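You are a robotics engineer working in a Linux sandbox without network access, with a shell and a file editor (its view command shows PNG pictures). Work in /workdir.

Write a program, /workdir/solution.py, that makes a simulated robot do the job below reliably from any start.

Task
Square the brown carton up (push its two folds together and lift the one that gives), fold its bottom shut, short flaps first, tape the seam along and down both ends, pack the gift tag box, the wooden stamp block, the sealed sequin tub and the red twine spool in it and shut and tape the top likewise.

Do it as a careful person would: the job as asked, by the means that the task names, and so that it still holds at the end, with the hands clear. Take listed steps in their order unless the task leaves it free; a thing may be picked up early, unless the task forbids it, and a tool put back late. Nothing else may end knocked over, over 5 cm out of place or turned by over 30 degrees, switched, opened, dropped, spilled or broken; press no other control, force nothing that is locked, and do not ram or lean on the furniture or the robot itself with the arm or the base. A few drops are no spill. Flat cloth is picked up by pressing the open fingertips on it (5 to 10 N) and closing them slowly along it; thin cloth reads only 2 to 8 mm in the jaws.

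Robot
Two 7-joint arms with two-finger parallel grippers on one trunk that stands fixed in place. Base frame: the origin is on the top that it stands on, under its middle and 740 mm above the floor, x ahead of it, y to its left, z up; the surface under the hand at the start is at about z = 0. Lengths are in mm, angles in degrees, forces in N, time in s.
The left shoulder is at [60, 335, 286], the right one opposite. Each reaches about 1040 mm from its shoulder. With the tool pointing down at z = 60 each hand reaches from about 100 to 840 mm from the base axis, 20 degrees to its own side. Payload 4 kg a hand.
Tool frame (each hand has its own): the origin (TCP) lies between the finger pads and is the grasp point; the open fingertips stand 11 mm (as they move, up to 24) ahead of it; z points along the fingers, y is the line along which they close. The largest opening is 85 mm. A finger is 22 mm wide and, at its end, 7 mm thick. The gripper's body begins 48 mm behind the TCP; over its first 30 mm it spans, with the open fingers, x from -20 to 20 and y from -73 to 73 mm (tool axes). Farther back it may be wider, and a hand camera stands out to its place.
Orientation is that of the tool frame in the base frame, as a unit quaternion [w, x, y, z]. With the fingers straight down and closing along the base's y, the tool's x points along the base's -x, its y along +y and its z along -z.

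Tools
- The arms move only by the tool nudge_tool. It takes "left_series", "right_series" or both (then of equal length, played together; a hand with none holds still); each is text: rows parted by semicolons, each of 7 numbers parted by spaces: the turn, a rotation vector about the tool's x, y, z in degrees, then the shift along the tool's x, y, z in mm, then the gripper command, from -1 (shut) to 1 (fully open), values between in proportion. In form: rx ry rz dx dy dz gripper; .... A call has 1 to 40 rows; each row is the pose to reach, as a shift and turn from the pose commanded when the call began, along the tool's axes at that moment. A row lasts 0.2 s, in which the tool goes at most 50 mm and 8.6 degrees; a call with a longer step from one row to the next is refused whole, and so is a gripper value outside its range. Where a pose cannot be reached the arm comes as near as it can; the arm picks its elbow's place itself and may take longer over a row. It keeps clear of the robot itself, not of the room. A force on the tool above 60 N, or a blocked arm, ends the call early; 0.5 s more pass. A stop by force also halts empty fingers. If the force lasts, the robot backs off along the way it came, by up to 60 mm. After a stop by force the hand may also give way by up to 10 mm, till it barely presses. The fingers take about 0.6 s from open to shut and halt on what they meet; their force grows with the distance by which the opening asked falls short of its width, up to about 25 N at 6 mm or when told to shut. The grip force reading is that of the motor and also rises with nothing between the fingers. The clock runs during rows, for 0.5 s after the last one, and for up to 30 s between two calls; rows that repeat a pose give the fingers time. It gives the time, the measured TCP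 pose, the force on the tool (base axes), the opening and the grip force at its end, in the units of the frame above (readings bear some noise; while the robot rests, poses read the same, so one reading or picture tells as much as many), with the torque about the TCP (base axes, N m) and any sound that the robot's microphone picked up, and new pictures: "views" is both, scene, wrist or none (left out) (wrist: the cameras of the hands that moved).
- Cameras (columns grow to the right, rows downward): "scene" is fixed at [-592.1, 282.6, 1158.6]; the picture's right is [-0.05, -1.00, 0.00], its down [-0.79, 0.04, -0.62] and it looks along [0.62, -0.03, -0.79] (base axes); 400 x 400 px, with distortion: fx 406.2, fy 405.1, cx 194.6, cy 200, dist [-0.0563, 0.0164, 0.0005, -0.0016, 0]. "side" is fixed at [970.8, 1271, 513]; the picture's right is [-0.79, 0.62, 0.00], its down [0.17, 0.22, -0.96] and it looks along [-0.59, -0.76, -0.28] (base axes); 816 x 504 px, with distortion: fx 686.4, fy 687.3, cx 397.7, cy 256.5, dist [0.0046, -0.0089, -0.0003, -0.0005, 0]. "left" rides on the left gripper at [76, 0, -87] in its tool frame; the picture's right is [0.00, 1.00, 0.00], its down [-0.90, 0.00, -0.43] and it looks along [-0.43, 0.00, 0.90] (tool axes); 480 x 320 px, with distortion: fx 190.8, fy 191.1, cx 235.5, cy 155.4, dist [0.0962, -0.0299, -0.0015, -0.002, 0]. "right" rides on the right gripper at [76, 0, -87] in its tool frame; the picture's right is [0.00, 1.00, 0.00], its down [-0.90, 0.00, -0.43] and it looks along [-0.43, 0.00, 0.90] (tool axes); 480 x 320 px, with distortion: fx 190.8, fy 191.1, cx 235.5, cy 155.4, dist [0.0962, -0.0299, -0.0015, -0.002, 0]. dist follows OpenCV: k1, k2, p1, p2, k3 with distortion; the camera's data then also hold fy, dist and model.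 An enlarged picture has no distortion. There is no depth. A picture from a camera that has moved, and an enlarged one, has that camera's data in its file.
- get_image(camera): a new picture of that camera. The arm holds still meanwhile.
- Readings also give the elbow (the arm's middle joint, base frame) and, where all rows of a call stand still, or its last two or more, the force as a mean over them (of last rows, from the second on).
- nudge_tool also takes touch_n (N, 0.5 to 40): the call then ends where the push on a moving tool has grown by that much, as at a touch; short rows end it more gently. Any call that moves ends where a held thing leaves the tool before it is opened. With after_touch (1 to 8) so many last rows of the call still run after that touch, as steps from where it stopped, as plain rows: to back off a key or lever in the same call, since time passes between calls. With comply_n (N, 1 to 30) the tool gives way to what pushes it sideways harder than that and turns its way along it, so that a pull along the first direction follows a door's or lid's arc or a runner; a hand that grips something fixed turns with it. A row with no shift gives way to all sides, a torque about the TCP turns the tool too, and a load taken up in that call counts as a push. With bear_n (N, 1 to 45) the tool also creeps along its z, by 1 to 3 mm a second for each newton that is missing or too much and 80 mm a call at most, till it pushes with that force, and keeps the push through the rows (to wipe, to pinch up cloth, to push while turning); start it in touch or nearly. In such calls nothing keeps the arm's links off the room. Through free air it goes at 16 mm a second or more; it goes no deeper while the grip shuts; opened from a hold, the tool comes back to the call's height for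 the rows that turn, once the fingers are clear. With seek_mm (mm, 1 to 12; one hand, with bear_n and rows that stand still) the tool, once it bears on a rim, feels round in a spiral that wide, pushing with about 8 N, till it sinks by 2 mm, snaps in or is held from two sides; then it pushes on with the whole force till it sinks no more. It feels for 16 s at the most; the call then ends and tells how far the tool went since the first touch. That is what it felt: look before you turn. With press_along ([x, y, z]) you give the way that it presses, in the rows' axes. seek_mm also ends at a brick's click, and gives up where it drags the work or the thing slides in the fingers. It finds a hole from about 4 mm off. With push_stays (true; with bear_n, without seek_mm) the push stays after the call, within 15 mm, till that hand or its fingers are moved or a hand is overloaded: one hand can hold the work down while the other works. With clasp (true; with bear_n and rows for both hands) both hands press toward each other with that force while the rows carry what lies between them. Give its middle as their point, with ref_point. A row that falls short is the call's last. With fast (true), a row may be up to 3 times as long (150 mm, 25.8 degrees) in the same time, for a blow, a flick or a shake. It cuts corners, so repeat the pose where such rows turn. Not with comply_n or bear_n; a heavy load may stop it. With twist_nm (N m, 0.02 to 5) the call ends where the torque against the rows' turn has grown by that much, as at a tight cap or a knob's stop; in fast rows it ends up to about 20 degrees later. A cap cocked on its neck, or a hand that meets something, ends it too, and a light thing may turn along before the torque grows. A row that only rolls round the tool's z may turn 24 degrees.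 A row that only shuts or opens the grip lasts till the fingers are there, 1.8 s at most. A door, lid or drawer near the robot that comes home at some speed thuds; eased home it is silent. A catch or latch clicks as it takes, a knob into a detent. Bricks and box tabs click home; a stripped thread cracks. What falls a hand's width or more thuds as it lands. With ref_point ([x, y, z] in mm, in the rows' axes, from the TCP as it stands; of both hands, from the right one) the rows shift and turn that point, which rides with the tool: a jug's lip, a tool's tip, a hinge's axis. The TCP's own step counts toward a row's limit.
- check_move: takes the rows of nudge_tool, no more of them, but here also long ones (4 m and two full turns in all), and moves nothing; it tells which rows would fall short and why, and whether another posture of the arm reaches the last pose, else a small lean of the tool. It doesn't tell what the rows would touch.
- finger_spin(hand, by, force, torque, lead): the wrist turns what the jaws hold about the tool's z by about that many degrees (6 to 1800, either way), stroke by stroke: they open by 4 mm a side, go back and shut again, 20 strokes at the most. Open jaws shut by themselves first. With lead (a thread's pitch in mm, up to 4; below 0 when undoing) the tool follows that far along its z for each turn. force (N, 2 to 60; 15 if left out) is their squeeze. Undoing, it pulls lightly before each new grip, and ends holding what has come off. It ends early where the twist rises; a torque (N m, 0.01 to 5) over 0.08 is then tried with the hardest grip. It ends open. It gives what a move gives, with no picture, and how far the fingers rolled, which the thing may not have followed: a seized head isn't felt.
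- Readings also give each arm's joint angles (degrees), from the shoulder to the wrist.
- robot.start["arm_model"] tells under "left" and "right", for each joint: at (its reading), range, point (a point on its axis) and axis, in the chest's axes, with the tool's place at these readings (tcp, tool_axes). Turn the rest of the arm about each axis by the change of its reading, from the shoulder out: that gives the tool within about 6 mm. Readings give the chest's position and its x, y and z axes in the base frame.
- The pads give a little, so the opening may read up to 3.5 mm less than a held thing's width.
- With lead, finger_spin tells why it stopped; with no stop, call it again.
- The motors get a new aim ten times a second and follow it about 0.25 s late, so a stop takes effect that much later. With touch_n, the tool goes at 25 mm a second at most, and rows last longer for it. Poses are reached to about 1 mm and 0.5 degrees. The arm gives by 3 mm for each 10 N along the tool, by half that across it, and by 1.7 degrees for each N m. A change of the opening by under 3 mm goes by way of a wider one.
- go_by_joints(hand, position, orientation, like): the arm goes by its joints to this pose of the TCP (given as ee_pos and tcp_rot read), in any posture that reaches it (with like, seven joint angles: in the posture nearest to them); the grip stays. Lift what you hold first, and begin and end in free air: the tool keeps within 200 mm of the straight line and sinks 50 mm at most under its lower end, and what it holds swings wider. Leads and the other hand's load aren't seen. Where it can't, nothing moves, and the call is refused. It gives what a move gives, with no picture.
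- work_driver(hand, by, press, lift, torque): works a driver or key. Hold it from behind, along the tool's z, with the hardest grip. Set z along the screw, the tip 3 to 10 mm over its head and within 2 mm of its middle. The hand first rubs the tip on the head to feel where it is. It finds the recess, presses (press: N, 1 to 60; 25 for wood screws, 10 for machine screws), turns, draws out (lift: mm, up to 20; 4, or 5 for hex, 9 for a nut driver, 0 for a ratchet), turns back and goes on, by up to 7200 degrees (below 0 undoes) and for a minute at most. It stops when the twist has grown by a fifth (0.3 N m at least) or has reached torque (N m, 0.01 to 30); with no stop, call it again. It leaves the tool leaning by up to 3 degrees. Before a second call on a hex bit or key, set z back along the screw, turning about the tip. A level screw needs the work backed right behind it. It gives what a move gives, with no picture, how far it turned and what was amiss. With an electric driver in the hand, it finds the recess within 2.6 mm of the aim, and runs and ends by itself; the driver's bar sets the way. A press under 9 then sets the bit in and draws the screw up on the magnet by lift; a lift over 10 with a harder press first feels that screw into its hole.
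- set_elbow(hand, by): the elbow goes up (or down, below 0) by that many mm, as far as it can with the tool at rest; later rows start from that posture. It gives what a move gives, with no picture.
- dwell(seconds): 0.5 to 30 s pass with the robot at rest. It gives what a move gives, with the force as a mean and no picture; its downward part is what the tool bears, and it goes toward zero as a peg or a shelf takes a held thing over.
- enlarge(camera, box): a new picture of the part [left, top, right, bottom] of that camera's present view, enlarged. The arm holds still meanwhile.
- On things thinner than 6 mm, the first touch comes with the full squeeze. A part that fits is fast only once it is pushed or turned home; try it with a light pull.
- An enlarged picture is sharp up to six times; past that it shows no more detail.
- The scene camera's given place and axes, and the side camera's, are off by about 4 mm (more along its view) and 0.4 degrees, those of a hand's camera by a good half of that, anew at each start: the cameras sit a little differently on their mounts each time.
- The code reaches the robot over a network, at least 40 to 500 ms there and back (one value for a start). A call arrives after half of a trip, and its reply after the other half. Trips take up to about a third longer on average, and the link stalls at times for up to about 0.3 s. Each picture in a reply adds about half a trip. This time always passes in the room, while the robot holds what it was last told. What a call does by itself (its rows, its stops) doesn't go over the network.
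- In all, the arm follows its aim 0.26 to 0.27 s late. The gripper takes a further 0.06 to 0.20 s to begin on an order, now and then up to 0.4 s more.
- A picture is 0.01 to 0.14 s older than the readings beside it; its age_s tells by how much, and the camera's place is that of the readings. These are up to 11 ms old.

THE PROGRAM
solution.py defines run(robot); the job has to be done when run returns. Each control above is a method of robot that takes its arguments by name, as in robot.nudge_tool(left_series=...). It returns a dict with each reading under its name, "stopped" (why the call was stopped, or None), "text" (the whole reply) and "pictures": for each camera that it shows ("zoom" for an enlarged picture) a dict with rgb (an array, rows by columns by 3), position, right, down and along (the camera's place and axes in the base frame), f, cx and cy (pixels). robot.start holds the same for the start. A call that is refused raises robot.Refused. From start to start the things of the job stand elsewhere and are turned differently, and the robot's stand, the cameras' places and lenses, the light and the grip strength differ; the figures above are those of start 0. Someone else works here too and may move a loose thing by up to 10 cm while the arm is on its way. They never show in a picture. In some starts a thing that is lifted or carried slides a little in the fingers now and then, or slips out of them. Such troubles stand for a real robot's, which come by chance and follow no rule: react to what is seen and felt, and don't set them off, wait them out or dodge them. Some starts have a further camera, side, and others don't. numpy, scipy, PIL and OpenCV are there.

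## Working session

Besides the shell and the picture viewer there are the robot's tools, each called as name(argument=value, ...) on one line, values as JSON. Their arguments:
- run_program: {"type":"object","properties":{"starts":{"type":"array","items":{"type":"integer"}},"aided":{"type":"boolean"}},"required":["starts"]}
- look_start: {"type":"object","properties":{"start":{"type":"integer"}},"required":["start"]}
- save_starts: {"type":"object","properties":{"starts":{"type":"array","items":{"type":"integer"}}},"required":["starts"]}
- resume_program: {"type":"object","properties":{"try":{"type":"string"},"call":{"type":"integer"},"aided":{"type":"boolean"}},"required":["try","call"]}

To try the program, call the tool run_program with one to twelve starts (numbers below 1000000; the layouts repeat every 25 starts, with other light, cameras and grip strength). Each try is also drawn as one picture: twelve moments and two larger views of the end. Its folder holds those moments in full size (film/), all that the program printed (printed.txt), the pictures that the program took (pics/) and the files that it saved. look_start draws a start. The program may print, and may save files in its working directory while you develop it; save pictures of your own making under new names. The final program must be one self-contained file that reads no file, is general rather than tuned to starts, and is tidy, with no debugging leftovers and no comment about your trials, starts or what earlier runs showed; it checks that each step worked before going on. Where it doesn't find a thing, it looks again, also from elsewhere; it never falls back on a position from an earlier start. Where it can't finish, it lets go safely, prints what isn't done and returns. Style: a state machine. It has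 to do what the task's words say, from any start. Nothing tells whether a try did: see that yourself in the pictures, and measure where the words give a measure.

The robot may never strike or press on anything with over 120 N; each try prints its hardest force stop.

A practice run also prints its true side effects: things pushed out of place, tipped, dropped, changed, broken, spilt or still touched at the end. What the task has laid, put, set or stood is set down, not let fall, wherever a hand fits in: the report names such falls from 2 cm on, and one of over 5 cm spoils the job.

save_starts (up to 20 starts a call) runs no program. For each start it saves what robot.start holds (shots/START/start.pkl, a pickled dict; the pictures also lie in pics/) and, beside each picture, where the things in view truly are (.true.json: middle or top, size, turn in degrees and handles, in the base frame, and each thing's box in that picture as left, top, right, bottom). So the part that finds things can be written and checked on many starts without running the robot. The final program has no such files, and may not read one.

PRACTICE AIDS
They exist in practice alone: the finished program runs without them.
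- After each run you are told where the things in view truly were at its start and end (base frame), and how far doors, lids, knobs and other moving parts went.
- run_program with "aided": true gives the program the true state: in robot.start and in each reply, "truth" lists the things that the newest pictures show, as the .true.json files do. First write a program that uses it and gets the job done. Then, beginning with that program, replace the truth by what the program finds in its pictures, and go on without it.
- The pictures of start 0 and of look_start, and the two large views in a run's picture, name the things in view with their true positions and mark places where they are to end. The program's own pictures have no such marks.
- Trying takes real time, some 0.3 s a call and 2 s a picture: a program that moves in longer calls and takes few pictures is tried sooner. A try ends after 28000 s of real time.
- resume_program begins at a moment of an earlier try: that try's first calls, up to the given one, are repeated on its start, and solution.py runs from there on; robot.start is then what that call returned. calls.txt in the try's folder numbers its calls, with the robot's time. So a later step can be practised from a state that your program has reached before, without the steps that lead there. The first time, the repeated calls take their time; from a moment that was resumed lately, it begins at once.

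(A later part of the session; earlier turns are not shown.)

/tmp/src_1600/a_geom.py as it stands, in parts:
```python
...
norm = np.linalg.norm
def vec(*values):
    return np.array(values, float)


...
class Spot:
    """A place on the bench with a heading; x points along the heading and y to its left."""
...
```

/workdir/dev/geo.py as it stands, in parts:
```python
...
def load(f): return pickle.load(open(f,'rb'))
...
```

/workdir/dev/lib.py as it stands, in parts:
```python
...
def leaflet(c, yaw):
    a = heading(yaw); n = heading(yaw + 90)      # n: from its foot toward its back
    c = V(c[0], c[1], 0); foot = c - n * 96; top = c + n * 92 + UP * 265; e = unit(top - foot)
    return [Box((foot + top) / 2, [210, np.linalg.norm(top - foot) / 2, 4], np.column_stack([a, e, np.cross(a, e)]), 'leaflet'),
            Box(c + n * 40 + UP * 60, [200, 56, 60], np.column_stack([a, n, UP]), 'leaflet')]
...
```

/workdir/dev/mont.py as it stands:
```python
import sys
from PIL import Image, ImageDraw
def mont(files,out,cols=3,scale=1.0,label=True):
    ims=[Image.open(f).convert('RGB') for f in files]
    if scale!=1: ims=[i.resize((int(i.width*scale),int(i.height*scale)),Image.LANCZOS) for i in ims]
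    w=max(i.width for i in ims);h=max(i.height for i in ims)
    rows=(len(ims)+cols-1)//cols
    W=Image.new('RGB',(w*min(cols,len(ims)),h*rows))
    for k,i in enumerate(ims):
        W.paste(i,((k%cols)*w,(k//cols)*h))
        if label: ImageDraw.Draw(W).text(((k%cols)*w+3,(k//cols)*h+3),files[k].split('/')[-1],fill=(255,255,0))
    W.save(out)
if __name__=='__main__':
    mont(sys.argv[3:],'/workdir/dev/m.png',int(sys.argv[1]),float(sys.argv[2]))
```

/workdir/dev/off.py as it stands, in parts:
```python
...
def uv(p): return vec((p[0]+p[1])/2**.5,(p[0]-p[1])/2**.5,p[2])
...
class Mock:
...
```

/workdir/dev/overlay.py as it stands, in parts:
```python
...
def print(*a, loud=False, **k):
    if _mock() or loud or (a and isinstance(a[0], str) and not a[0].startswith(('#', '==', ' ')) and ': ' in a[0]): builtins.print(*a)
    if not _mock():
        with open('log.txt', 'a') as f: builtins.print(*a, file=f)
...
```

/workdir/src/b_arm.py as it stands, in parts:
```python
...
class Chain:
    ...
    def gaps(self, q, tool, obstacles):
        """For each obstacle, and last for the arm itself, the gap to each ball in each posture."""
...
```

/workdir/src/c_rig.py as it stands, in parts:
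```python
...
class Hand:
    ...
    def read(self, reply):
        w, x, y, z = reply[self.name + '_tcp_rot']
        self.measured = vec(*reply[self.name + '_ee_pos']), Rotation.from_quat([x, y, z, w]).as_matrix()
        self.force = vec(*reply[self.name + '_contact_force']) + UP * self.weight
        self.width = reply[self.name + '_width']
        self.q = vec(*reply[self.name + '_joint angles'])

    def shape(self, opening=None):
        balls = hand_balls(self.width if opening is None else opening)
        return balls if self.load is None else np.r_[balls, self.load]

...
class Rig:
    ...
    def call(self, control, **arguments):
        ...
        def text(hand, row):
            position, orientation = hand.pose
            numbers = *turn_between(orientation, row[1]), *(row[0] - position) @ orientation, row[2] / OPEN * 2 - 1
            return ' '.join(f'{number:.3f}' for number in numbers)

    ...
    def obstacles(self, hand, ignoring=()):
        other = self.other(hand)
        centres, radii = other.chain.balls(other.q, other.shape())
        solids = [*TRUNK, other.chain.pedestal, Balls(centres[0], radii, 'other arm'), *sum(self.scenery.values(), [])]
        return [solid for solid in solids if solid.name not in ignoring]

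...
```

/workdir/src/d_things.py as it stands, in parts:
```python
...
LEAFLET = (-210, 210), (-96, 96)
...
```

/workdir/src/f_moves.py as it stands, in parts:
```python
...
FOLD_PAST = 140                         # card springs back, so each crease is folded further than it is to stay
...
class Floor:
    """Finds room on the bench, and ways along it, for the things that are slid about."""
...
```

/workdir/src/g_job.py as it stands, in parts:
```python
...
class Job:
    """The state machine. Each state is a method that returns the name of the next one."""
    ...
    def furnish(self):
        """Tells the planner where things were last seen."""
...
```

```bash
cd /workdir && python3 dev/mont.py 4 0.8 runs/063_start106/film/0[0246]_*.png runs/063_start123/film/0[048]_*.png runs/063_start123/film/11*.png; cat dev/plan.py dev/dry.py
```

```text
exec(open('/workdir/dev/off.py').read())
from PIL import Image, ImageDraw
S=.24; W,H=320,250; im=Image.new('RGB',(W*5,H*5),'white'); d=ImageDraw.Draw(im)
for i in range(25):
    T=things(i); ox,oy=i%5*W,i//5*H; bench=true_bench(T); t0=time.time()
    def px(p): q=bench.local(vec(p[0],p[1],0)); return (ox+(q[0]+1290)*S,oy+H-40+q[1]*S)
    def poly(P,c): d.polygon([px(p) for p in P],outline=c)
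    poly(bench.outline(*BENCH),'gray')
    sp=lambda n,t=0: Spot(T[n]['centre'],T[n]['yaw']+t)
    F=Floor(bench,sp('carton leaflet',180),[vec(60,335,0),vec(60,-335,0)]); tray,flat=sp('order tray'),sp('brown carton',180)
    for P in (F.leaflet,*F.posts): poly(P,'black')
    st,fl=STATION,F.flat_place()
    work=[hull(np.r_[flat.outline(*FLAT),fl.outline(*FLAT)]),fl.outline((0,150),(-130,130)),st.outline((-150,150),(-90,140))]
    pk=F.parking(tray,flat); w1=F.way(TRAY,tray,pk,[flat.outline(*FLAT),*F.posts]); w2=F.way(FLAT,flat,fl,[pk.outline(*TRAY)])
    end=F.nearest_free(STANDING,st,[hull(np.r_[tray.outline(*TRAY),pk.outline(*TRAY)])]); w3=F.way(STANDING,st,end,[pk.outline(*TRAY),*F.posts])
    for s in w1[1:-1:2]: poly(s.outline(*TRAY),'#ccf')
    for s in w2[1:-1:2]: poly(s.outline(*FLAT),'#fdb')
    poly(tray.outline(*TRAY),'blue'); poly(flat.outline(*FLAT),'orange'); poly(st.outline(*STANDING),'red'); poly(fl.outline(*FLAT),'magenta'); poly(pk.outline(*TRAY),'cyan'); poly(end.outline(*STANDING),'green')
    d.text((ox+3,oy+3),str(i),fill='black')
    g=lambda sh,w,os: min(apart(s.outline(*sh),o) for s in w for o in os)
    print(i,'st',uv(st.centre)[:2].round(),'%.0f'%F.room(st.outline(*STANDING)),'flat',uv(fl.centre)[:2].round(),fl.yaw,'%.0f'%F.room(fl.outline(*FLAT),overhang=30),'park %.0f %.0f'%(norm(pk.centre-tray.centre),pk.yaw-tray.yaw),'ways %.0f %.0f %.0f'%(g(TRAY,w1,[F.leaflet,flat.outline(*FLAT),*F.posts]),g(FLAT,w2,[F.leaflet,pk.outline(*TRAY)]),g(STANDING,w3,[F.leaflet,*F.posts])),'end %.0f'%norm(end.centre-st.centre),'cpu %.1f'%(time.time()-t0))
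im.save('/workdir/dev/m.png')
exec(open('/workdir/dev/off.py').read())
TRUTH,VERBOSE,TRIES,STOP,RESUME=True,'-v' in sys.argv,1,None,''
exec(compile(open('/workdir/dev/overlay.py').read(),'overlay','exec'))
import io, contextlib
_move=Rig.move
def move(self,paths,mm=45,deg=8,**o):
    job=DEV['job']
    if 'touch_n' in o and (DEV['entered'][-1] in ('clear_tray','return_tray','ease_leaflet') or 'gun' in DEV['entered'][-1] or DEV['entered'][-1]=='pack' and job.left.load is None): return _move(self,paths,mm,deg)
    if 'touch_n' in o:
        h,(p,)=next(iter(paths.items())); share={'tape':.5,'square_up':.35}.get(DEV['entered'][-1],.7)
        _move(self,{h:[(h.pose[0]+(p[0]-h.pose[0])*share,p[1])]},mm,deg); return True
    if 'push_stays' in o: job.right.force=UP*24; return False
    if 'press_along' in o:
        h=job.right; _move(self,{h:[shifted(h.pose,UP*54+job.carton.x*15)]}); return False
    r=_move(self,paths,mm,deg)
    if DEV['entered'][-1]=='roll': job.left.force=job.carton.x*8; job.right.force=-job.carton.x*8
    if DEV['entered'][-1] in('fold_short','fold_long'): job.left.force=job.right.force=UP*4
    if DEV['entered'][-1]=='square_up': job.right.force=-job.carton.x*8
    return r
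Rig.move=move
Job.press=lambda *a: 0.
_grip=Rig.grip
def grip(self,h,o):
    _grip(self,h,o); s=DEV['entered'][-1]
    if o==0 and 'gun' in s: h.width=21
    if o==0 and s=='pack': h.width=next(i for i in ITEMS if i.name not in DEV['job'].done).size[1]
Rig.grip=grip
_trace=Rig.trace; _rate=Rig.rate; LOG=[]
_travel=Rig.travel
def travel(self,h,poses,**k):
    t=self.robot.t; c=self.robot.calls; r=self.rate(h,poses,**k); room=r[0][1] if r else -99
    w=why(self,h,poses,k.get('ignoring',()),k.get('shape'),k.get('like'),k.get('later',())) if room<9 else ''
    try: _travel(self,h,poses,**k)
    finally:
        if w or self.robot.t-t>20 or '-a' in sys.argv: LOG.append('   %s %s room %.0f t %.0f calls %d %s'%(DEV['entered'][-1],h.name,room,self.robot.t-t,self.robot.calls-c,w))
Rig.travel=travel
import traceback
def lg(s): LOG.append('   '+' < '.join('%s:%d'%(f.name,f.lineno) for f in traceback.extract_tb(sys.exc_info()[2])[::-1]))
Job.let_go=lg
for i in [int(a) for a in sys.argv[1:] if a.isdigit()]:
    DEV.update(gun=pickle.load(open('/workdir/dev/guns.pkl','rb')).get(i),n=0,truth={},entered=[]); LOG.clear(); t=time.time(); out=io.StringIO()
    with contextlib.redirect_stdout(sys.stdout if VERBOSE else out): run(Mock(i))
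    L=out.getvalue().split('\n'); j=DEV['job']
    print(i,'cpu %.0f'%(time.time()-t),[l for l in L if ': ' in l and 'truth' not in l or 'over' in l or 'short by' in l or l.startswith('tilt')]); print('\n'.join(LOG),flush=True)
```

View /workdir/dev/m.png

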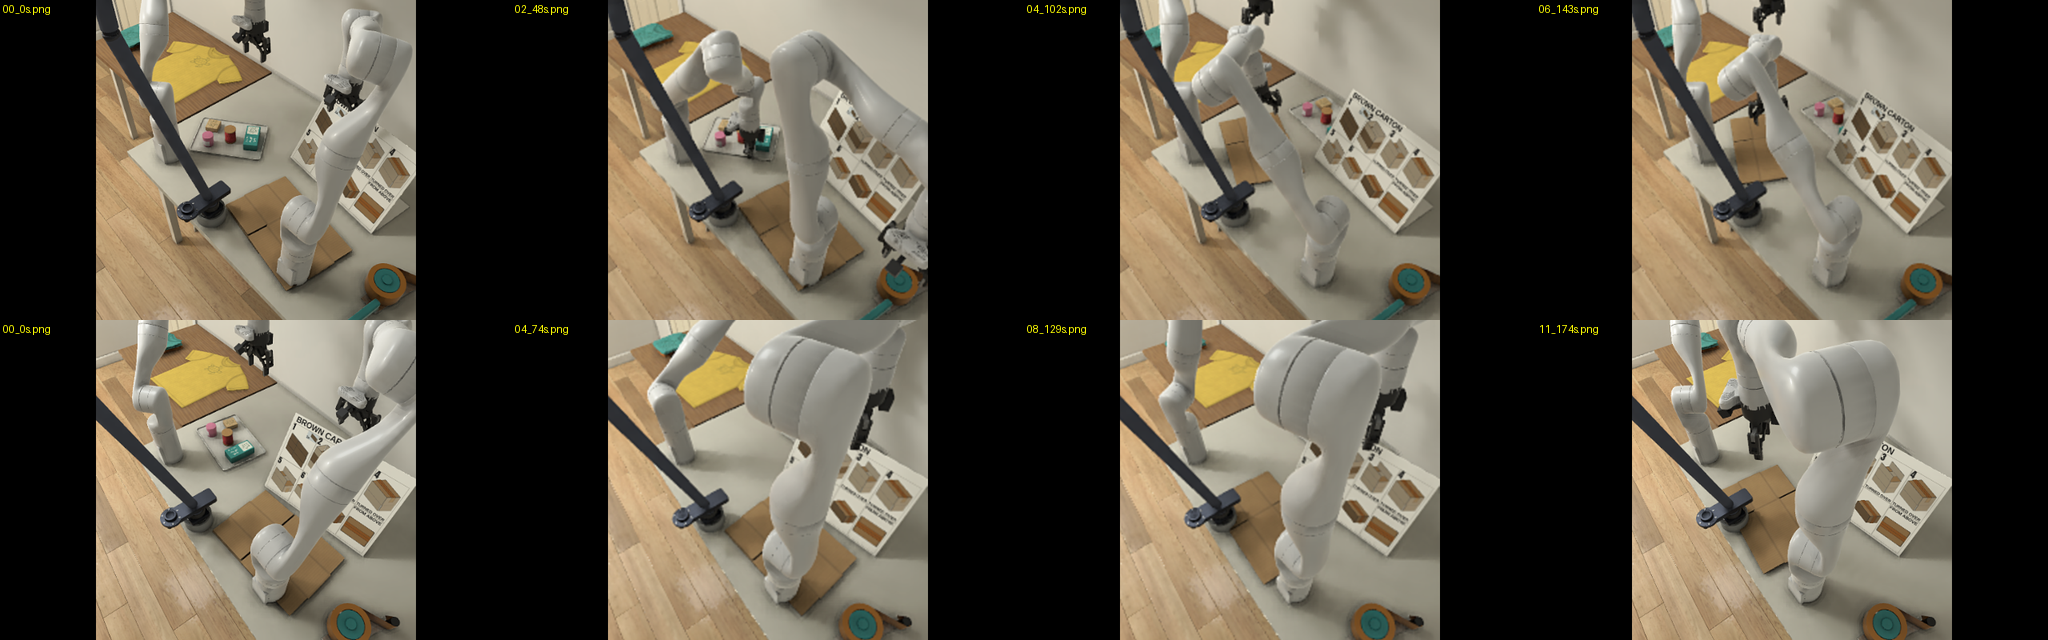

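```bash
cd /workdir && cat dev/off.py; cat runs/063_start122/printed.txt; ls runs/063_start122 | grep mem | head -12; sed -n '/^#38 /,/^#48 /p' runs/063_start122/log.txt | sed 's/  */ /g' | cut -c1-260; sed -n '/^#192 /p' runs/063_start119/log.txt | cut -c1-400
```

```text
import sys, glob, json, pickle, time
for _f in sorted(glob.glob('/workdir/src/[a-z]_*.py')): exec(compile(open(_f).read(), _f, 'exec'))
np.set_printoptions(precision=1, suppress=True, linewidth=170)
def xy(u,v,z=0): return vec((u+v)/2**.5,(u-v)/2**.5,z)
def uv(p): return vec((p[0]+p[1])/2**.5,(p[0]-p[1])/2**.5,p[2])
def start(i): return pickle.load(open(f'/workdir/shots/{i}/start.pkl','rb'))
def things(i):
    T={}
    for f in glob.glob(f'/workdir/shots/{i}/pics/*.true.json'):
        for t in json.load(open(f))['things']: T[t['name']]=t
    return T
class Mock:
    class Refused(Exception): pass
    def __init__(s, i):
        s.start=start(i); s.start['truth']=list(things(i).values()); s.ch={n:Chain(s.start,n) for n in('left','right')}
        s.q={n:vec(*s.start[n+'_joint angles']) for n in s.ch}; s.w={n:85. for n in s.ch}; s.t=0; s.mock=True; s.calls=0
    def reply(s,**k):
        r=dict(t=s.t,stopped=None,text='',pictures={}); r.update(k); s.calls+=1
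        for n in s.ch:
            p,R,P,A=s.ch[n].forward(s.q[n]); x,y,z,w=Rotation.from_matrix(R[0]).as_quat()
            r.update({n+'_ee_pos':p[0].tolist(),n+'_tcp_rot':[w,x,y,z],n+'_contact_force':[0,0,0],n+'_ft_torque':[0,0,0],n+'_width':s.w[n],n+'_finger_force':0,n+'_joint angles':s.q[n].tolist()})
        return r
    def nudge_tool(s,**k):
        text=''
        for n in s.ch:
            if n+'_series' in k:
                p0,R0=[x[0] for x in s.ch[n].forward(s.q[n])[:2]]; rows=k[n+'_series'].split(';')
                for row in rows:
                    v=np.array(row.split(),float)
                    q,ok=s.ch[n].follow((p0+R0@v[3:6],R0@Rotation.from_rotvec(np.radians(v[:3])).as_matrix()),s.q[n],14); s.q[n]=q[0]; s.w[n]=(v[6]+1)*42.5
                    if not ok[0] or s.ch[n].slack(q)[0]<-3: text='short by 20 mm and 0 degrees '+n+str(np.round(q[0]))
        s.t+=.2*len(rows)+.7
        if text: print(text)
        return s.reply(text=text)
    def go_by_joints(s,hand,position,orientation,like=None):
        w,x,y,z=orientation; s.q[hand]=s.ch[hand].follow((vec(*position),Rotation.from_quat([x,y,z,w]).as_matrix()),vec(*like),12)[0][0]; s.t+=2
        return s.reply()
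    def set_elbow(s,hand,by):
        ch=s.ch[hand]; p,R,P,A=ch.forward(s.q[hand]); pose=(p[0],R[0]); z=P[0,3,2]+by
        for _ in range(60):
            _,_,P,A=ch.forward(s.q[hand]); J=np.c_[np.cross(A[0],pose[0]-P[0])/300,A[0]].T; n=np.linalg.svd(J)[2][-1]*2
            c=[ch.follow(pose,s.q[hand]+k*n,3)[0][0] for k in (1,-1,0)]; s.q[hand]=min(c,key=lambda q:abs(ch.forward(q)[2][0,3,2]-z)+1e3*(ch.slack(q)<0))
        return s.reply()
    def dwell(s,seconds): s.t+=seconds; return s.reply()
    def get_image(s,camera): return s.reply(pictures={camera:s.start['pictures'][camera]})
    def enlarge(s,camera,box): return s.reply(pictures={'zoom':s.start['pictures'][camera]})
def true_bench(T): return Spot((-58,460),90) if T['order tray']['centre'][1]<300 else Spot(xy(858,-250),45)
def mock_rig(i):
    rig=Rig(Mock(i)); T=things(i); t=T['carton leaflet']
    rig.scenery={'room':room_solids(true_bench(T)),'leaflet':leaflet_solids(Spot(t['centre'],t['yaw']+180))}
    return rig
def why(rig,hand,poses,ignoring=(),shape=None,like=None,later=()):
    r=rig.rate(hand,poses,ignoring,shape,like,later)
    if not r: return 'none'
    q,room=max(r,key=lambda x:x[1]); q0=q; ch=hand.chain; obs=rig.obstacles(hand,('bench',*ignoring))+list(later); worst=(1e9,)
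    if shape is None: shape=hand.shape(max((p[2] for p in poses if len(p)>2),default=None))
    tr=track(poses)
    for k,p in enumerate(tr):
        q,_=ch.follow(p,q,5); G=ch.gaps(q,shape,obs)[:,0]; o,b=np.unravel_index(G.argmin(),G.shape)
        worst=min(worst,(G.min(),([x.name for x in obs]+['own'])[o]+' ball %d step %d/%d'%(b,k,len(tr))))
        j=np.minimum(q-ch.limits[:,0],ch.limits[:,1]-q)[0]*[1,1,1,4,1,1,1]; worst=min(worst,(j.min()*2.5,'joint %d step %d/%d'%(j.argmin()+1,k,len(tr))))
    return '%.0f %s %s'%(room,worst[1],np.round(q0).astype(int))
place_flat: stopped in row 16 (right hand): the force on the tool passed its limit at 71 N (the readings are from after the stop)
fold_short: stopped in row 20 (left hand): the force on the tool passed its limit at 65 N (the readings are from after the stop)
hold_seam: the tape gun cannot be run over the carton there
hold_seam: the tape gun cannot be run over the carton there
== over at call 224, t 450 hold_seam
mem000_survey.pkl
mem010_ease_leaflet.pkl
mem016_survey.pkl
mem020_seek_gun.pkl
mem023_clear_tray.pkl
mem033_clear_tray.pkl
mem035_place_flat.pkl
mem047_place_flat.pkl
mem065_place_flat.pkl
mem096_place_flat.pkl
mem102_square_up.pkl
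mem123_roll.pkl
#192 t417 n r [ 354.8 -117.8  433.7] F [0.5 0.4 0.4] w0 [ -60  -21 -129  101   69  -10  111]  right hand out of reach, approached as far as the arm can: row 1 (row 1: the arm would meet the other arm; short by 39.0 mm and 8.0 degrees)
```

```bash
cd /workdir && sed -n '/^#33 /,/^#50 /p' runs/063_start122/log.txt | sed 's/  */ /g' | cut -c1-200 | head -20; cat >> dev/off.py <<'E'
def load_mem(run,call):
    d=glob.glob('/workdir/runs/%s*'%run)[0]; m=pickle.load(open(sorted(glob.glob(d+'/mem%03d_*.pkl'%call))[-1],'rb')); i=int(d.split('start')[1])%25
    def dec(v):
        if isinstance(v,tuple) and v and isinstance(v[0],str) and v[0]=='spot': return Spot(v[1],v[2])
        if isinstance(v,dict): return {k:dec(x) for k,x in v.items()}
        return v
    job=Job(Mock(i)); vars(job).update(dec(m['job'])); job.furnish(); job.floor=Floor(job.bench,job.leaflet,[job.left.chain.base,job.right.chain.base]); return job,m
def setq(job,l=None,r=None):
    for h,q in ((job.left,l),(job.right,r)):
        if q is not None: job.rig.robot.q[h.name]=vec(*q)
    job.rig.call('dwell',seconds=1)
    for h in (job.left,job.right): h.pose=h.measured
def nearest(job,h,n=4):
    obs=job.rig.obstacles(h); G=h.chain.gaps(h.q,h.shape(),obs)[:,0]
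    return sorted((round(g.min()),([o.name for o in obs]+['own'])[k],int(g.argmin())) for k,g in enumerate(G))[:n]
E
cat > /tmp/t.py <<'E'
exec(open('/workdir/dev/off.py').read())
job,m=load_mem('063_start122',35)
setq(job,[-93,25,-64,71,23,97,-11],[-54,-23,-100,114,-18,38,-112]); print(nearest(job,job.right),uv(job.right.measured[0]),uv(job.right.measured[1][:,2]*100),uv(job.right.measured[1][:,0]*100)); print(uv(job.leaflet.centre),job.leaflet.yaw, [ (uv(t['centre']),t['yaw'],t['size']) for n,t in m['truth'].items() if 'leaflet' in n])
job,m=load_mem('063_start122',47);print([ (uv(t['centre']),t['yaw'],t['size']) for n,t in m['truth'].items() if 'leaflet' in n])
job,m=load_mem('063_start119',int([f for f in sorted(glob.glob('/workdir/runs/063_start119/mem*roll*'))][1].split('mem')[1][:3]))
setq(job,[130,-53,111,76,19,102,-18],[-60,-21,-129,101,69,-10,111]); print(nearest(job,job.right))
E
python3 /tmp/t.py
```

```text
#33 t68 n l [494. 424.4 138.6] F [-1. -0.4 -1.2] w24 [ 26 56 0 47 0 77 -78] 
== clear_tray at call 33, t 68
#34 t70 n l [539.9 279.2 285.8] F [ 0.2 -1.3 -0.9] w85 [ 16 33 0 66 0 82 -68] 
== place_flat at call 35, t 70
#36 t76 n l [112.1 -76.4 284.8] F [-0.4 -0.4 0.8] w85 [ 46 -18 -37 121 -11 73 -132] 
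#37 t78 g l [111.2 -77.3 285.8] F [-0.6 0.3 0.5] w85 [ 30 -23 -45 121 -16 76 -121] 
 truth: carton [175, -77, 2] yaw -135 tilt 0, left wall=2
#39 t82 n l [223.7 43.3 329. ] F [ 0.1 -0.1 0.4] w85 [ 22 -7 -32 108 -2 82 -100] 
#40 t84 g l [224.2 41.6 327.4] F [-0.4 0.4 -0.3] w85 [ -2 -10 -51 108 -5 82 -93] 
#41 t86 n l [465. 54.9 371.1] F [ 0.1 0.4 -1.4] w85 [-18 3 -29 92 4 88 -54] 
#42 t88 g l [464.2 54.8 369.9] F [ 0.8 -0.3 -0.6] w85 [-41 6 -56 92 7 89 -57] 
#43 t92 n l [ 688.4 -263.9 401.8] F [ 0. -0.3 0.7] w85 [-82 18 -40 71 12 94 -1] 
#44 t93 g l [ 689.8 -262.8 400.1] F [-0.1 0. -0.6] w85 [-93 25 -64 71 23 97 -11] 
#45 t98 n r [235. 196.3 254.9] F [-0.1 -0.5 -0.1] w85 [ -54 -23 -100 114 -18 38 -112] stopped in row 16 (right hand): the force on the tool passed its limit at 71 N (the readings are from after the st
place_flat: stopped in row 16 (right hand): the force on the tool passed its limit at 71 N (the readings are from after the stop)
#46 t100 n l [ 689.5 -264.5 460.4] F [-0.4 0.8 0.3] w85 [-88 25 -62 58 23 108 -9] 
#47 t101 n r [234.9 197.1 314.4] F [-0.1 -1.3 -0.2] w85 [ -48 -20 -93 106 -13 49 -115] 
== place_flat at call 47, t 101
#48 t104 n l [271.2 12.7 390.1] F [-0.2 0.6 -0.6] w85 [-56 -36 -49 100 -21 106 -31] 
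#49 t106 g l [271.7 10.5 389.7] F [0.6 0.4 0.5] w85 [-35 -23 -50 100 -13 100 -52] 
[(90, 'leaflet', 32), (99, 'shelf', 10), (100, 'head', 9), (120, 'mast', 9)] [232.4 195.  254.6] [ 42.3  15.3 -89.3] [-44.3  89.5  -5.6]
[205.8 258.1   0. ] 58.0 [(array([205.8, 258.1, 133. ]), -122.0, [420.0, 193.0, 265.0])]
[(array([239. , 161.2, 133. ]), -122.0, [420.0, 193.0, 265.0])]
[(30, 'other arm', 28), (85, 'shelf', 10), (108, 'mast', 14), (111, 'head', 11)]
```

```bash
cd /workdir && cat > /tmp/t.py <<'E'
exec(open('/workdir/dev/off.py').read())
for d in sorted(glob.glob('runs/063_start122')):
    last={}
    for f in sorted(glob.glob(d+'/v*.pkl')):
        v=pickle.load(open(f,'rb'))
        for n,t in v['truth'].items():
            if 'leaflet' in n:
                c=(tuple(uv(t['centre']).round()),t['yaw'])
                if last.get(n)!=c: print(f[-22:],n,[int(x) for x in c[0]],c[1])
                last[n]=c
E
python3 /tmp/t.py; sed -n '1,22p' runs/063_start122/log.txt | sed 's/  */ /g' | cut -c1-150; python3 dev/mont.py 6 0.8 runs/063_start122/film/0[012345]_*.png
```

```text
art122/v010_layout.pkl carton leaflet [204, 233, 133] -117.0
art122/v020_layout.pkl carton leaflet [206, 258, 133] -122.0
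start122/v052_flat.pkl carton leaflet [239, 161, 133] -122.0
start122/v074_flat.pkl carton leaflet [246, 197, 133] -131.0
start122/v102_flat.pkl carton leaflet [247, 200, 133] -132.0
art122/v126_carton.pkl carton leaflet [165, 215, 133] -124.0
art122/v143_carton.pkl carton leaflet [167, 242, 133] -131.0
art122/v160_carton.pkl carton leaflet [167, 243, 133] -131.0
_start122/v210_gun.pkl carton leaflet [161, 250, 133] -132.0
== survey at call 0, t 0
#1 t1 n l [625.4 -38.3 380.6] F [ 0.5 1.3 -1.2] w85 [ 23 12 57 84 -10 89 -147] 
#2 t3 n l [516.5 14. 409.1] F [-0.3 0.3 -0.4] w85 [ 32 -1 48 89 -10 93 -148] 
#3 t6 g l [515.5 14.6 409.9] F [-0.1 -0.6 0.3] w85 [ 32 -1 48 89 -10 93 -148] 
#4 t7 n l [474.2 23.6 424.1] F [-1. -0.6 0.9] w85 [ 36 -6 41 91 -8 94 -154] 
#5 t9 g l [474.4 23.4 423.1] F [-0.1 0.2 -0.3] w85 [ 6 -4 15 90 -11 94 -150] 
#6 t11 n l [385.7 27.6 438.7] F [-0.2 -0.6 0.3] w85 [ 7 -11 1 93 -9 96 -154] 
#7 t12 g l [387.1 28.8 438.6] F [ 0.4 -0.9 -0.7] w85 [ -9 -11 -11 93 -12 97 -150] 
#8 t14 n l [281.3 18.5 423.4] F [ 0.8 0.2 -0.1] w85 [ -3 -17 -30 96 -8 98 -162] 
#9 t15 g l [282.8 18.9 423. ] F [-0.4 -0.6 -0.3] w85 [ -21 -20 -38 96 -12 100 -152] 
== ease_leaflet at call 10, t 15
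#11 t17 n l [299.5 71.2 305.8] F [-0.6 -0.3 1. ] w0 [ -28 -11 -55 112 -10 73 -166] 
#12 t20 g l [300.5 69.7 304.1] F [-0.4 -0.1 -0.8] w0 [ -55 -26 -62 112 -24 80 -142] 
#13 t21 n l [344.9 64.5 198.1] F [-0.6 0.6 0.6] w0 [ -82 -26 -85 125 -30 62 -140] 
#14 t22 n l [344.2 65.2 45.2] F [ 0.2 -0.2 0.6] w0 [-112 -40 -120 138 -64 38 -110] 
#15 t26 n l [363.5 122.9 46.3] F [-0.1 -1.7 1.4] w0 [-113 -44 -120 128 -60 44 -118] 
#16 t28 n l [345.4 65.8 194.7] F [ 0.4 -0.5 0.9] w0 [ -82 -25 -86 125 -29 60 -141] 
== survey at call 16, t 28
#17 t29 n l [344.4 66.8 379.7] F [ 0.5 -0.6 0.4] w0 [ -63 -23 -60 98 -20 93 -150] 
#18 t31 n l [283.5 19.2 424.8] F [ 0.4 0.1 -0.2] w85 [ -44 -28 -43 96 -19 105 -136] 
#19 t33 g l [282.8 19.1 423.2] F [ 0.3 -0.6 0.7] w85 [ -21 -20 -37 96 -12 100 -152] 
== seek_gun at call 20, t 33
```

View /workdir/dev/m.png

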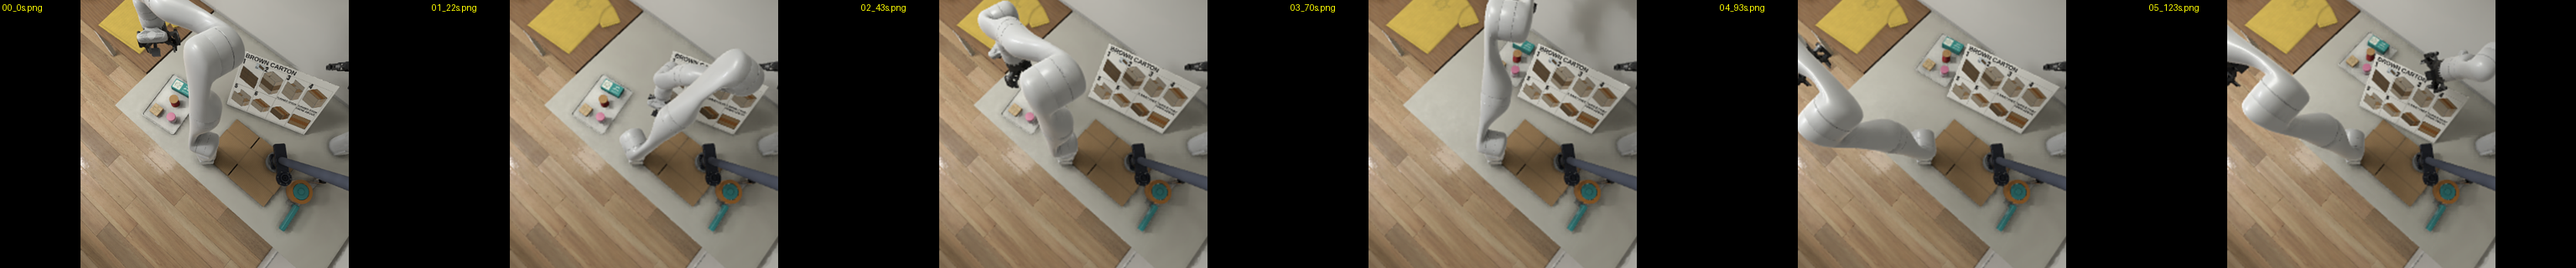

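```bash
cd /workdir && cat > /tmp/t.py <<'E'
exec(open('/workdir/dev/off.py').read())
for d in sorted(glob.glob('runs/06[0-3]_start*')):
    last={}; out=[]
    ev=sorted([(int(f.split('/')[-1][3:6]),1,f) for f in glob.glob(d+'/mem*.pkl')]+[(int(f.split('/')[-1][1:4]),0,f) for f in glob.glob(d+'/v*.pkl')])
    st=''
    for n_,k,f in ev:
        v=pickle.load(open(f,'rb'))
        for n,t in v['truth'].items():
            if 'brown carton' in n or 'centre' not in t: continue
            c=uv(t['centre'])
            if n in last and norm(c-last[n][0])>8 and not (st in('clear_tray','pack') and 'leaflet' not in n and 'gun' not in n): out.append('%s@%d %s %s %.0f'%(st,n_,n[:12],(c-last[n][0]).round().astype(int),t['yaw']-last[n][1]))
            last[n]=(c,t['yaw'])
        if k: st=v['state']
    print(d[5:],[o for o in out if not any(w in o for w in('gift','stamp','wooden','sealed','twine','order tray')) or 'order' in o])
E
python3 /tmp/t.py; for s in 100 101 103 107 112 115; do grep -E 'truth: carton' runs/063_start$s/log.txt | cut -c19-45 | tr '\n' ';'; echo; done
```

```text
060_start13 ['take_gun@391 teal tape gu [  0   0 159] 0', 'tape@420 teal tape gu [792  91 111] -95', 'put_gun_back@428 teal tape gu [-791  -90 -270] 95', 'return_tray@452 order tray [-58   1   0] 0']
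061_start13 []
062_start101 []
062_start104 ['ease_leaflet@10 carton leafl [-3 21  0] -5']
062_start105 ['ease_leaflet@13 carton leafl [-2 16  0] -4']
062_start106 []
062_start108 ['ease_leaflet@15 carton leafl [-2  8  0] -2']
062_start116 ['ease_leaflet@16 carton leafl [-1 16  0] -4']
062_start122 ['ease_leaflet@16 carton leafl [ 2 25  0] -5']
062_start123 []
063_start100 []
063_start101 []
063_start103 ['square_up@64 order tray [10 -1  0] 1']
063_start104 ['ease_leaflet@10 carton leafl [-4 22  0] -5', 'take_gun@155 teal tape gu [  2   1 160] 0', 'hold_seam@173 teal tape gu [315  57  90] 79', 'tape@202 teal tape gu [482  41  96] -183', 'put_gun_down@209 teal tape gu [-802  -96 -346] 104']
[257, -16, 2] yaw -127 tilt;[390, 7, 2] yaw -132 tilt 0;[418, 19, 2] yaw -134 tilt ;
[252, -28, 2] yaw -152 tilt;[556, -18, 2] yaw -139 tilt;[581, -21, 2] yaw -136 tilt;
[220, -60, 2] yaw -135 tilt;[412, -8, 2] yaw -134 tilt ;
[170, -60, 2] yaw -135 tilt;[412, -7, 2] yaw -134 tilt ;
[220, -60, 2] yaw -135 tilt;[396, -6, 2] yaw -138 tilt ;[415, 1, 2] yaw -136 tilt 0;
[220, -60, 2] yaw -135 tilt;[415, 2, 2] yaw -136 tilt 0;Traceback (most recent call last):
  File "/tmp/t.py", line 12, in <module>
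    last[n]=(c,t['yaw'])
               ~^^^^^^^
KeyError: 'yaw'
```

```bash
cd /workdir && sed -i "s/or 'centre' not in t/or 'yaw' not in t/; s/06\[0-3\]_start\*/063_start1[0-2][0-9]/" /tmp/t.py && python3 /tmp/t.py | tail -8 | cut -c1-420; python3 - <<'E'
import pickle,glob,collections
c=collections.Counter(f.split('_')[-1] for f in glob.glob('/workdir/runs/0[4-6]*/v*.pkl')); print(c)
v=pickle.load(open('/workdir/runs/063_start122/v010_layout.pkl','rb')); print({k:(x if k!='rgb' else x.shape) for k,x in v['view'].items()}); 
for n,t in v['truth'].items(): print(n,{k:x for k,x in t.items() if k!='name'})
E
```

```text
063_start106 []
063_start107 []
063_start111 ['take_gun@131 teal tape gu [ -1   2 161] 0', 'hold_seam@153 teal tape gu [336  50  89] 83', 'tape@182 teal tape gu [484  40  95] -183', 'put_gun_down@187 teal tape gu [-818  -93 -345] 100']
063_start112 []
063_start115 []
063_start119 ['take_gun@129 teal tape gu [-29  -1 160] 0', 'hold_seam@145 teal tape gu [327  62  90] 84', 'tape@175 teal tape gu [486  37  96] -184', 'put_gun_down@182 teal tape gu [-783  -99 -346] 100']
063_start122 ['ease_leaflet@16 carton leafl [ 1 25  0] -5', 'place_flat@47 carton leafl [ 33 -97   0] 0', 'place_flat@47 order tray [ 30 -10   0] -6', 'place_flat@65 carton leafl [ 7 35  0] -9', 'square_up@123 carton leafl [-81  15   0] 8', 'fold_short@143 carton leafl [ 1 27  0] -7', 'take_gun@210 carton leafl [-6  7  0] -1', 'take_gun@215 teal tape gu [-30   1 159] 0', 'hold_seam@220 teal tape gu [ 0  0 61] 0']
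063_start123 []
Counter({'carton.pkl': 59, 'flat.pkl': 47, 'tray.pkl': 31, 'layout.pkl': 30, 'gun.pkl': 29, 'item.pkl': 20})
{'position': array([159.2, 239.2, 510.4]), 'right': array([0.707 , 0.7072, 0.0042]), 'down': array([ 0.6374, -0.6398,  0.4295]), 'along': array([ 0.3064, -0.3011, -0.9031]), 'f': 190.8, 'cx': 235.5, 'cy': 155.4, 'fy': 191.1, 'dist': array([ 0.0962, -0.0299, -0.0015, -0.002 ,  0.    ]), 'model': 'radial', 'age_s': 0.09, 'rgb': (320, 480, 3)}
brown carton {'centre': [69.0, 178.0, 2.0], 'size': [220.0, 101.0, 4.0], 'yaw': -135.0, 'tilt': 0, 'foot_top_z': [0.0, 4.0]}
gift tag box {'centre': [413.0, 431.0, 20.0], 'size': [110.0, 54.0, 32.0], 'yaw': -124.0, 'tilt': 0, 'foot_top_z': [4.0, 36.0]}
brown carton inside {'top': [37.0, 209.0, 79.0], 'size': [208.0, 138.0], 'yaw': -135.0}
wooden stamp block {'centre': [304.0, 569.0, 16.0], 'size': [52.0, 52.0, 24.0], 'yaw': -131.0, 'tilt': 0, 'foot_top_z': [4.0, 28.0]}
sealed sequin tub {'centre': [252.0, 491.0, 29.0], 'size': [44.0, 44.0, 50.0], 'yaw': -127.0, 'tilt': 0, 'foot_top_z': [4.0, 54.0]}
red twine spool {'centre': [339.0, 474.0, 34.0], 'size': [45.0, 45.0, 60.0], 'yaw': 53.0, 'tilt': 0, 'foot_top_z': [4.0, 64.0]}
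carton leaflet {'centre': [309.0, -20.0, 133.0], 'size': [420.0, 193.0, 265.0], 'yaw': -117.0, 'tilt': 0, 'foot_top_z': [0.0, 265.0]}
brown carton left top flap {'centre': [154.0, 143.0, 8.0], 'handles': [[175.0, 122.0, 8.0]], 'moves': 'turns', 'axis': [0.7, 0.71, -0.03], 'pivot': [127.0, 170.0, 8.0], 'now': 0.0, 'shut_open': [90.0, 0.0]}
brown carton left wall {'centre': [94.0, 203.0, 8.0], 'moves': 'turns', 'axis': [-0.71, 0.7, 0.0], 'pivot': [41.0, 149.0, 9.0], 'now': 2.0, 'shut_open': [90.0, 0.0]}
brown carton front top flap {'centre': [132.0, 115.0, 2.0], 'handles': [[153.0, 94.0, 2.0]], 'moves': 'turns', 'axis': [-0.7, -0.71, 0.0], 'pivot': [105.0, 142.0, 2.0], 'now': 0.0, 'shut_open': [90.0, 0.0]}
```

```bash
cd /workdir && cp solution.py /tmp/solution_dev.py && printf 'def run(robot):\n    robot.dwell(seconds=0.5)\n' > solution.py
```

```text
(no output)
```

resume_program(try="063_start122", call=143, aided=true)

```text
start 122: the program ran to its end; ended at 288 s after 1 calls; force stops 1, the hardest at 71 N; side effects: order tray was pushed out of place; picture: runs/064_start122/film.png
truly, at the start (base frame, mm): brown carton middle [69.0, 178.0, 2.0], turned -135.0 degrees; gift tag box middle [413.0, 431.0, 20.0], turned -124.0 degrees; brown carton inside top [37.0, 209.0, 79.0], turned -135.0 degrees; wooden stamp block middle [304.0, 569.0, 16.0], turned -131.0 degrees; sealed sequin tub middle [252.0, 491.0, 29.0], turned -127.0 degrees; red twine spool middle [339.0, 474.0, 34.0], turned 53.0 degrees; carton leaflet middle [309.0, -20.0, 133.0], turned -117.0 degrees; order tray middle [341.0, 485.0, 5.0], turned -127.0 degrees
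truly, at the end (base frame, mm): brown carton middle [280.0, 320.0, 111.0], turned -134.0 degrees; gift tag box middle [660.0, 155.0, 20.0], turned -130.0 degrees; brown carton inside top [313.0, 288.0, 187.0], turned -134.0 degrees; wooden stamp block middle [566.0, 303.0, 16.0], turned -137.0 degrees; sealed sequin tub middle [507.0, 232.0, 29.0], turned -133.0 degrees; red twine spool middle [591.0, 205.0, 34.0], turned 47.0 degrees; brown carton right bottom flap middle [217.0, 216.0, 222.0], turned to 1.3 degrees (shut 90.0, open 0.0); brown carton right wall middle [246.0, 187.0, 147.0], turned to 83.8 degrees (shut 90.0, open 0.0); brown carton back bottom flap middle [336.0, 245.0, 262.0], turned to 0.1 degrees (shut 90.0, open 0.0); brown carton back wall middle [366.0, 216.0, 184.0], turned to 96.2 degrees (shut 90.0, open 0.0); brown carton right top flap middle [275.0, 160.0, 72.0], turned to 0.4 degrees (shut 90.0, open 0.0); brown carton front bottom flap middle [250.0, 350.0, 189.0], turned to 0.1 degrees (shut 90.0, open 0.0); brown carton left bottom flap middle [371.0, 377.0, 222.0], turned to 0.0 degrees (shut 90.0, open 0.0); brown carton back top flap middle [396.0, 187.0, 105.0], turned to 0.7 degrees (shut 90.0, open 0.0); carton leaflet middle [289.0, -53.0, 133.0], turned -131.0 degrees; brown carton front top flap middle [311.0, 291.0, 33.0], turned to 1.8 degrees (shut 90.0, open 0.0)
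truly, parts that move: brown carton left top flap turns from 90 (shut) to 0 (open) degrees: 0 at the start, 0 to 0 on the way, 0 at the end; brown carton left wall turns from 90 (shut) to 0 (open) degrees: 2 at the start, 2 to 135 on the way, 83.8 at the end; brown carton front top flap turns from 90 (shut) to 0 (open) degrees: 0 at the start, -0.6 to 9.8 on the way, 1.8 at the end; brown carton left bottom flap turns from 90 (shut) to 0 (open) degrees: 0 at the start, 0 to 0 on the way, 0 at the end; brown carton front bottom flap turns from 90 (shut) to 0 (open) degrees: 0 at the start, 0 to 0.2 on the way, 0.1 at the end; brown carton back top flap turns from 90 (shut) to 0 (open) degrees: 0 at the start, -1.1 to 0.7 on the way, 0.7 at the end; brown carton back wall turns from 90 (shut) to 0 (open) degrees: 178 at the start, 45 to 178 on the way, 96.2 at the end; brown carton back bottom flap turns from 90 (shut) to 0 (open) degrees: 0 at the start, 0 to 0.1 on the way, 0.1 at the end
```

```bash
cd /workdir
cat > dev/vis.py <<'E'
exec(open('/workdir/dev/off.py').read())
from PIL import Image, ImageDraw
def views(kind, pat='0[4-9]*'):
    out=[]
    for f in sorted(glob.glob('/workdir/runs/%s/v*_%s.pkl'%(pat,kind))):
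        v=pickle.load(open(f,'rb')); v['file']=f; v['tag']=f.split('/')[-2].replace('_start','s')+':'+f.split('/')[-1][1:4]
        v['args']={k:(Spot(x[1],x[2]) if isinstance(x,tuple) and x[0]=='spot' else x) for k,x in v['args'].items()}; out.append(v)
    return out
def sheet(ims,tags=None,cols=4,scale=1,out='/workdir/dev/m.png'):
    ims=[Image.fromarray(np.uint8(np.clip(i,0,255))).convert('RGB') for i in ims]
    if scale!=1: ims=[i.resize((int(i.width*scale),int(i.height*scale)),Image.LANCZOS) for i in ims]
    w=max(i.width for i in ims); h=max(i.height for i in ims); W=Image.new('RGB',(w*min(cols,len(ims)),h*-(-len(ims)//cols)))
    for k,i in enumerate(ims):
        W.paste(i,(k%cols*w,k//cols*h))
        if tags: d=ImageDraw.Draw(W); d.rectangle((k%cols*w,k//cols*h,k%cols*w+6*len(tags[k])+4,k//cols*h+12),fill='black'); d.text((k%cols*w+2,k//cols*h),tags[k],fill='yellow')
    W.save(out)
E
cat > /tmp/t.py <<'E'
exec(open('/workdir/dev/vis.py').read())
V=views('layout','063*'); seen=set(); V=[v for v in V if not (v['tag'][:7] in seen or seen.add(v['tag'][:7]))]
sheet([v['view']['rgb'] for v in V],[v['tag'] for v in V])
E
python3 /tmp/t.py
```

```text
(no output)
```

View /workdir/dev/m.png

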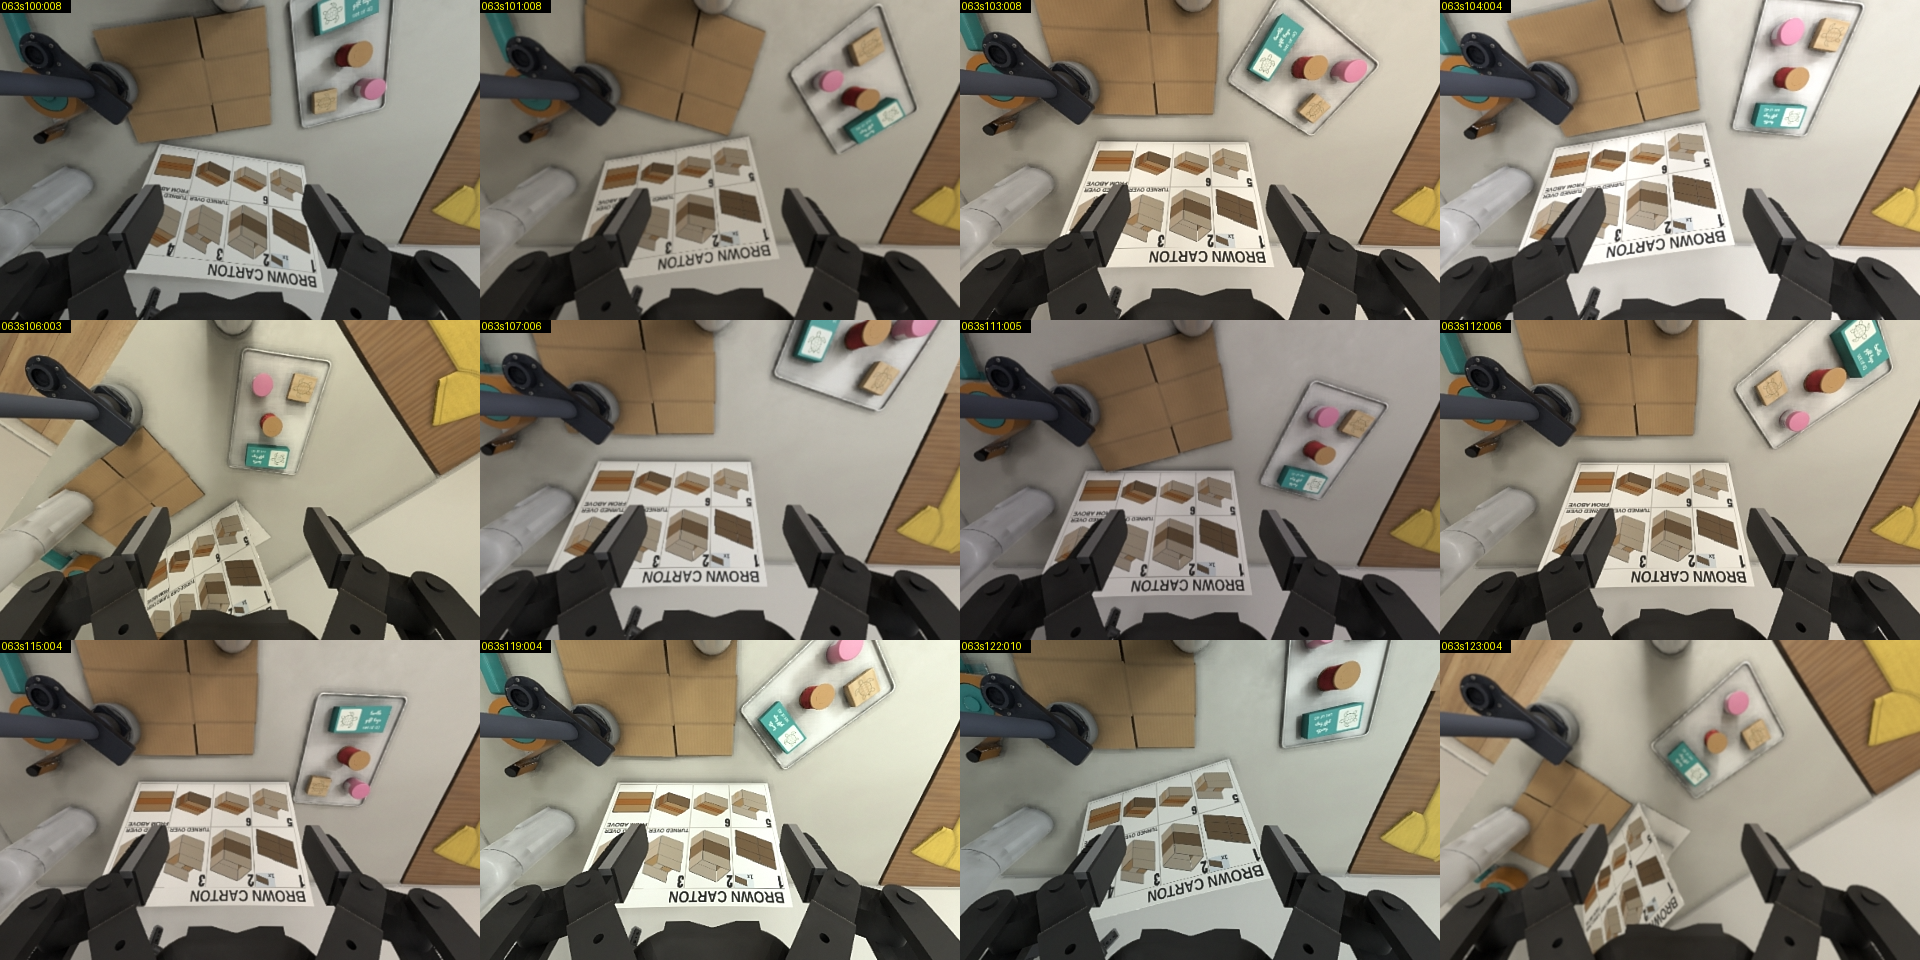

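```bash
cd /workdir && cat > /tmp/t.py <<'E'
exec(open('/workdir/dev/vis.py').read())
V=views('carton','063*'); print(len(V)); V=[v for v in V if v['tag'][4:7] in('104','119','122')]
V=[v for k,v in enumerate(V) if v['tag'] not in ('063s104:286','063s104:269','063s104:328','063s119:248')][:20]
sheet([v['view']['rgb'] for v in V],[v['tag']+' '+v['args']['stance']+' '+str(v['args']['shut']) for v in V],scale=.9)
E
python3 /tmp/t.py
```

```text
35
```

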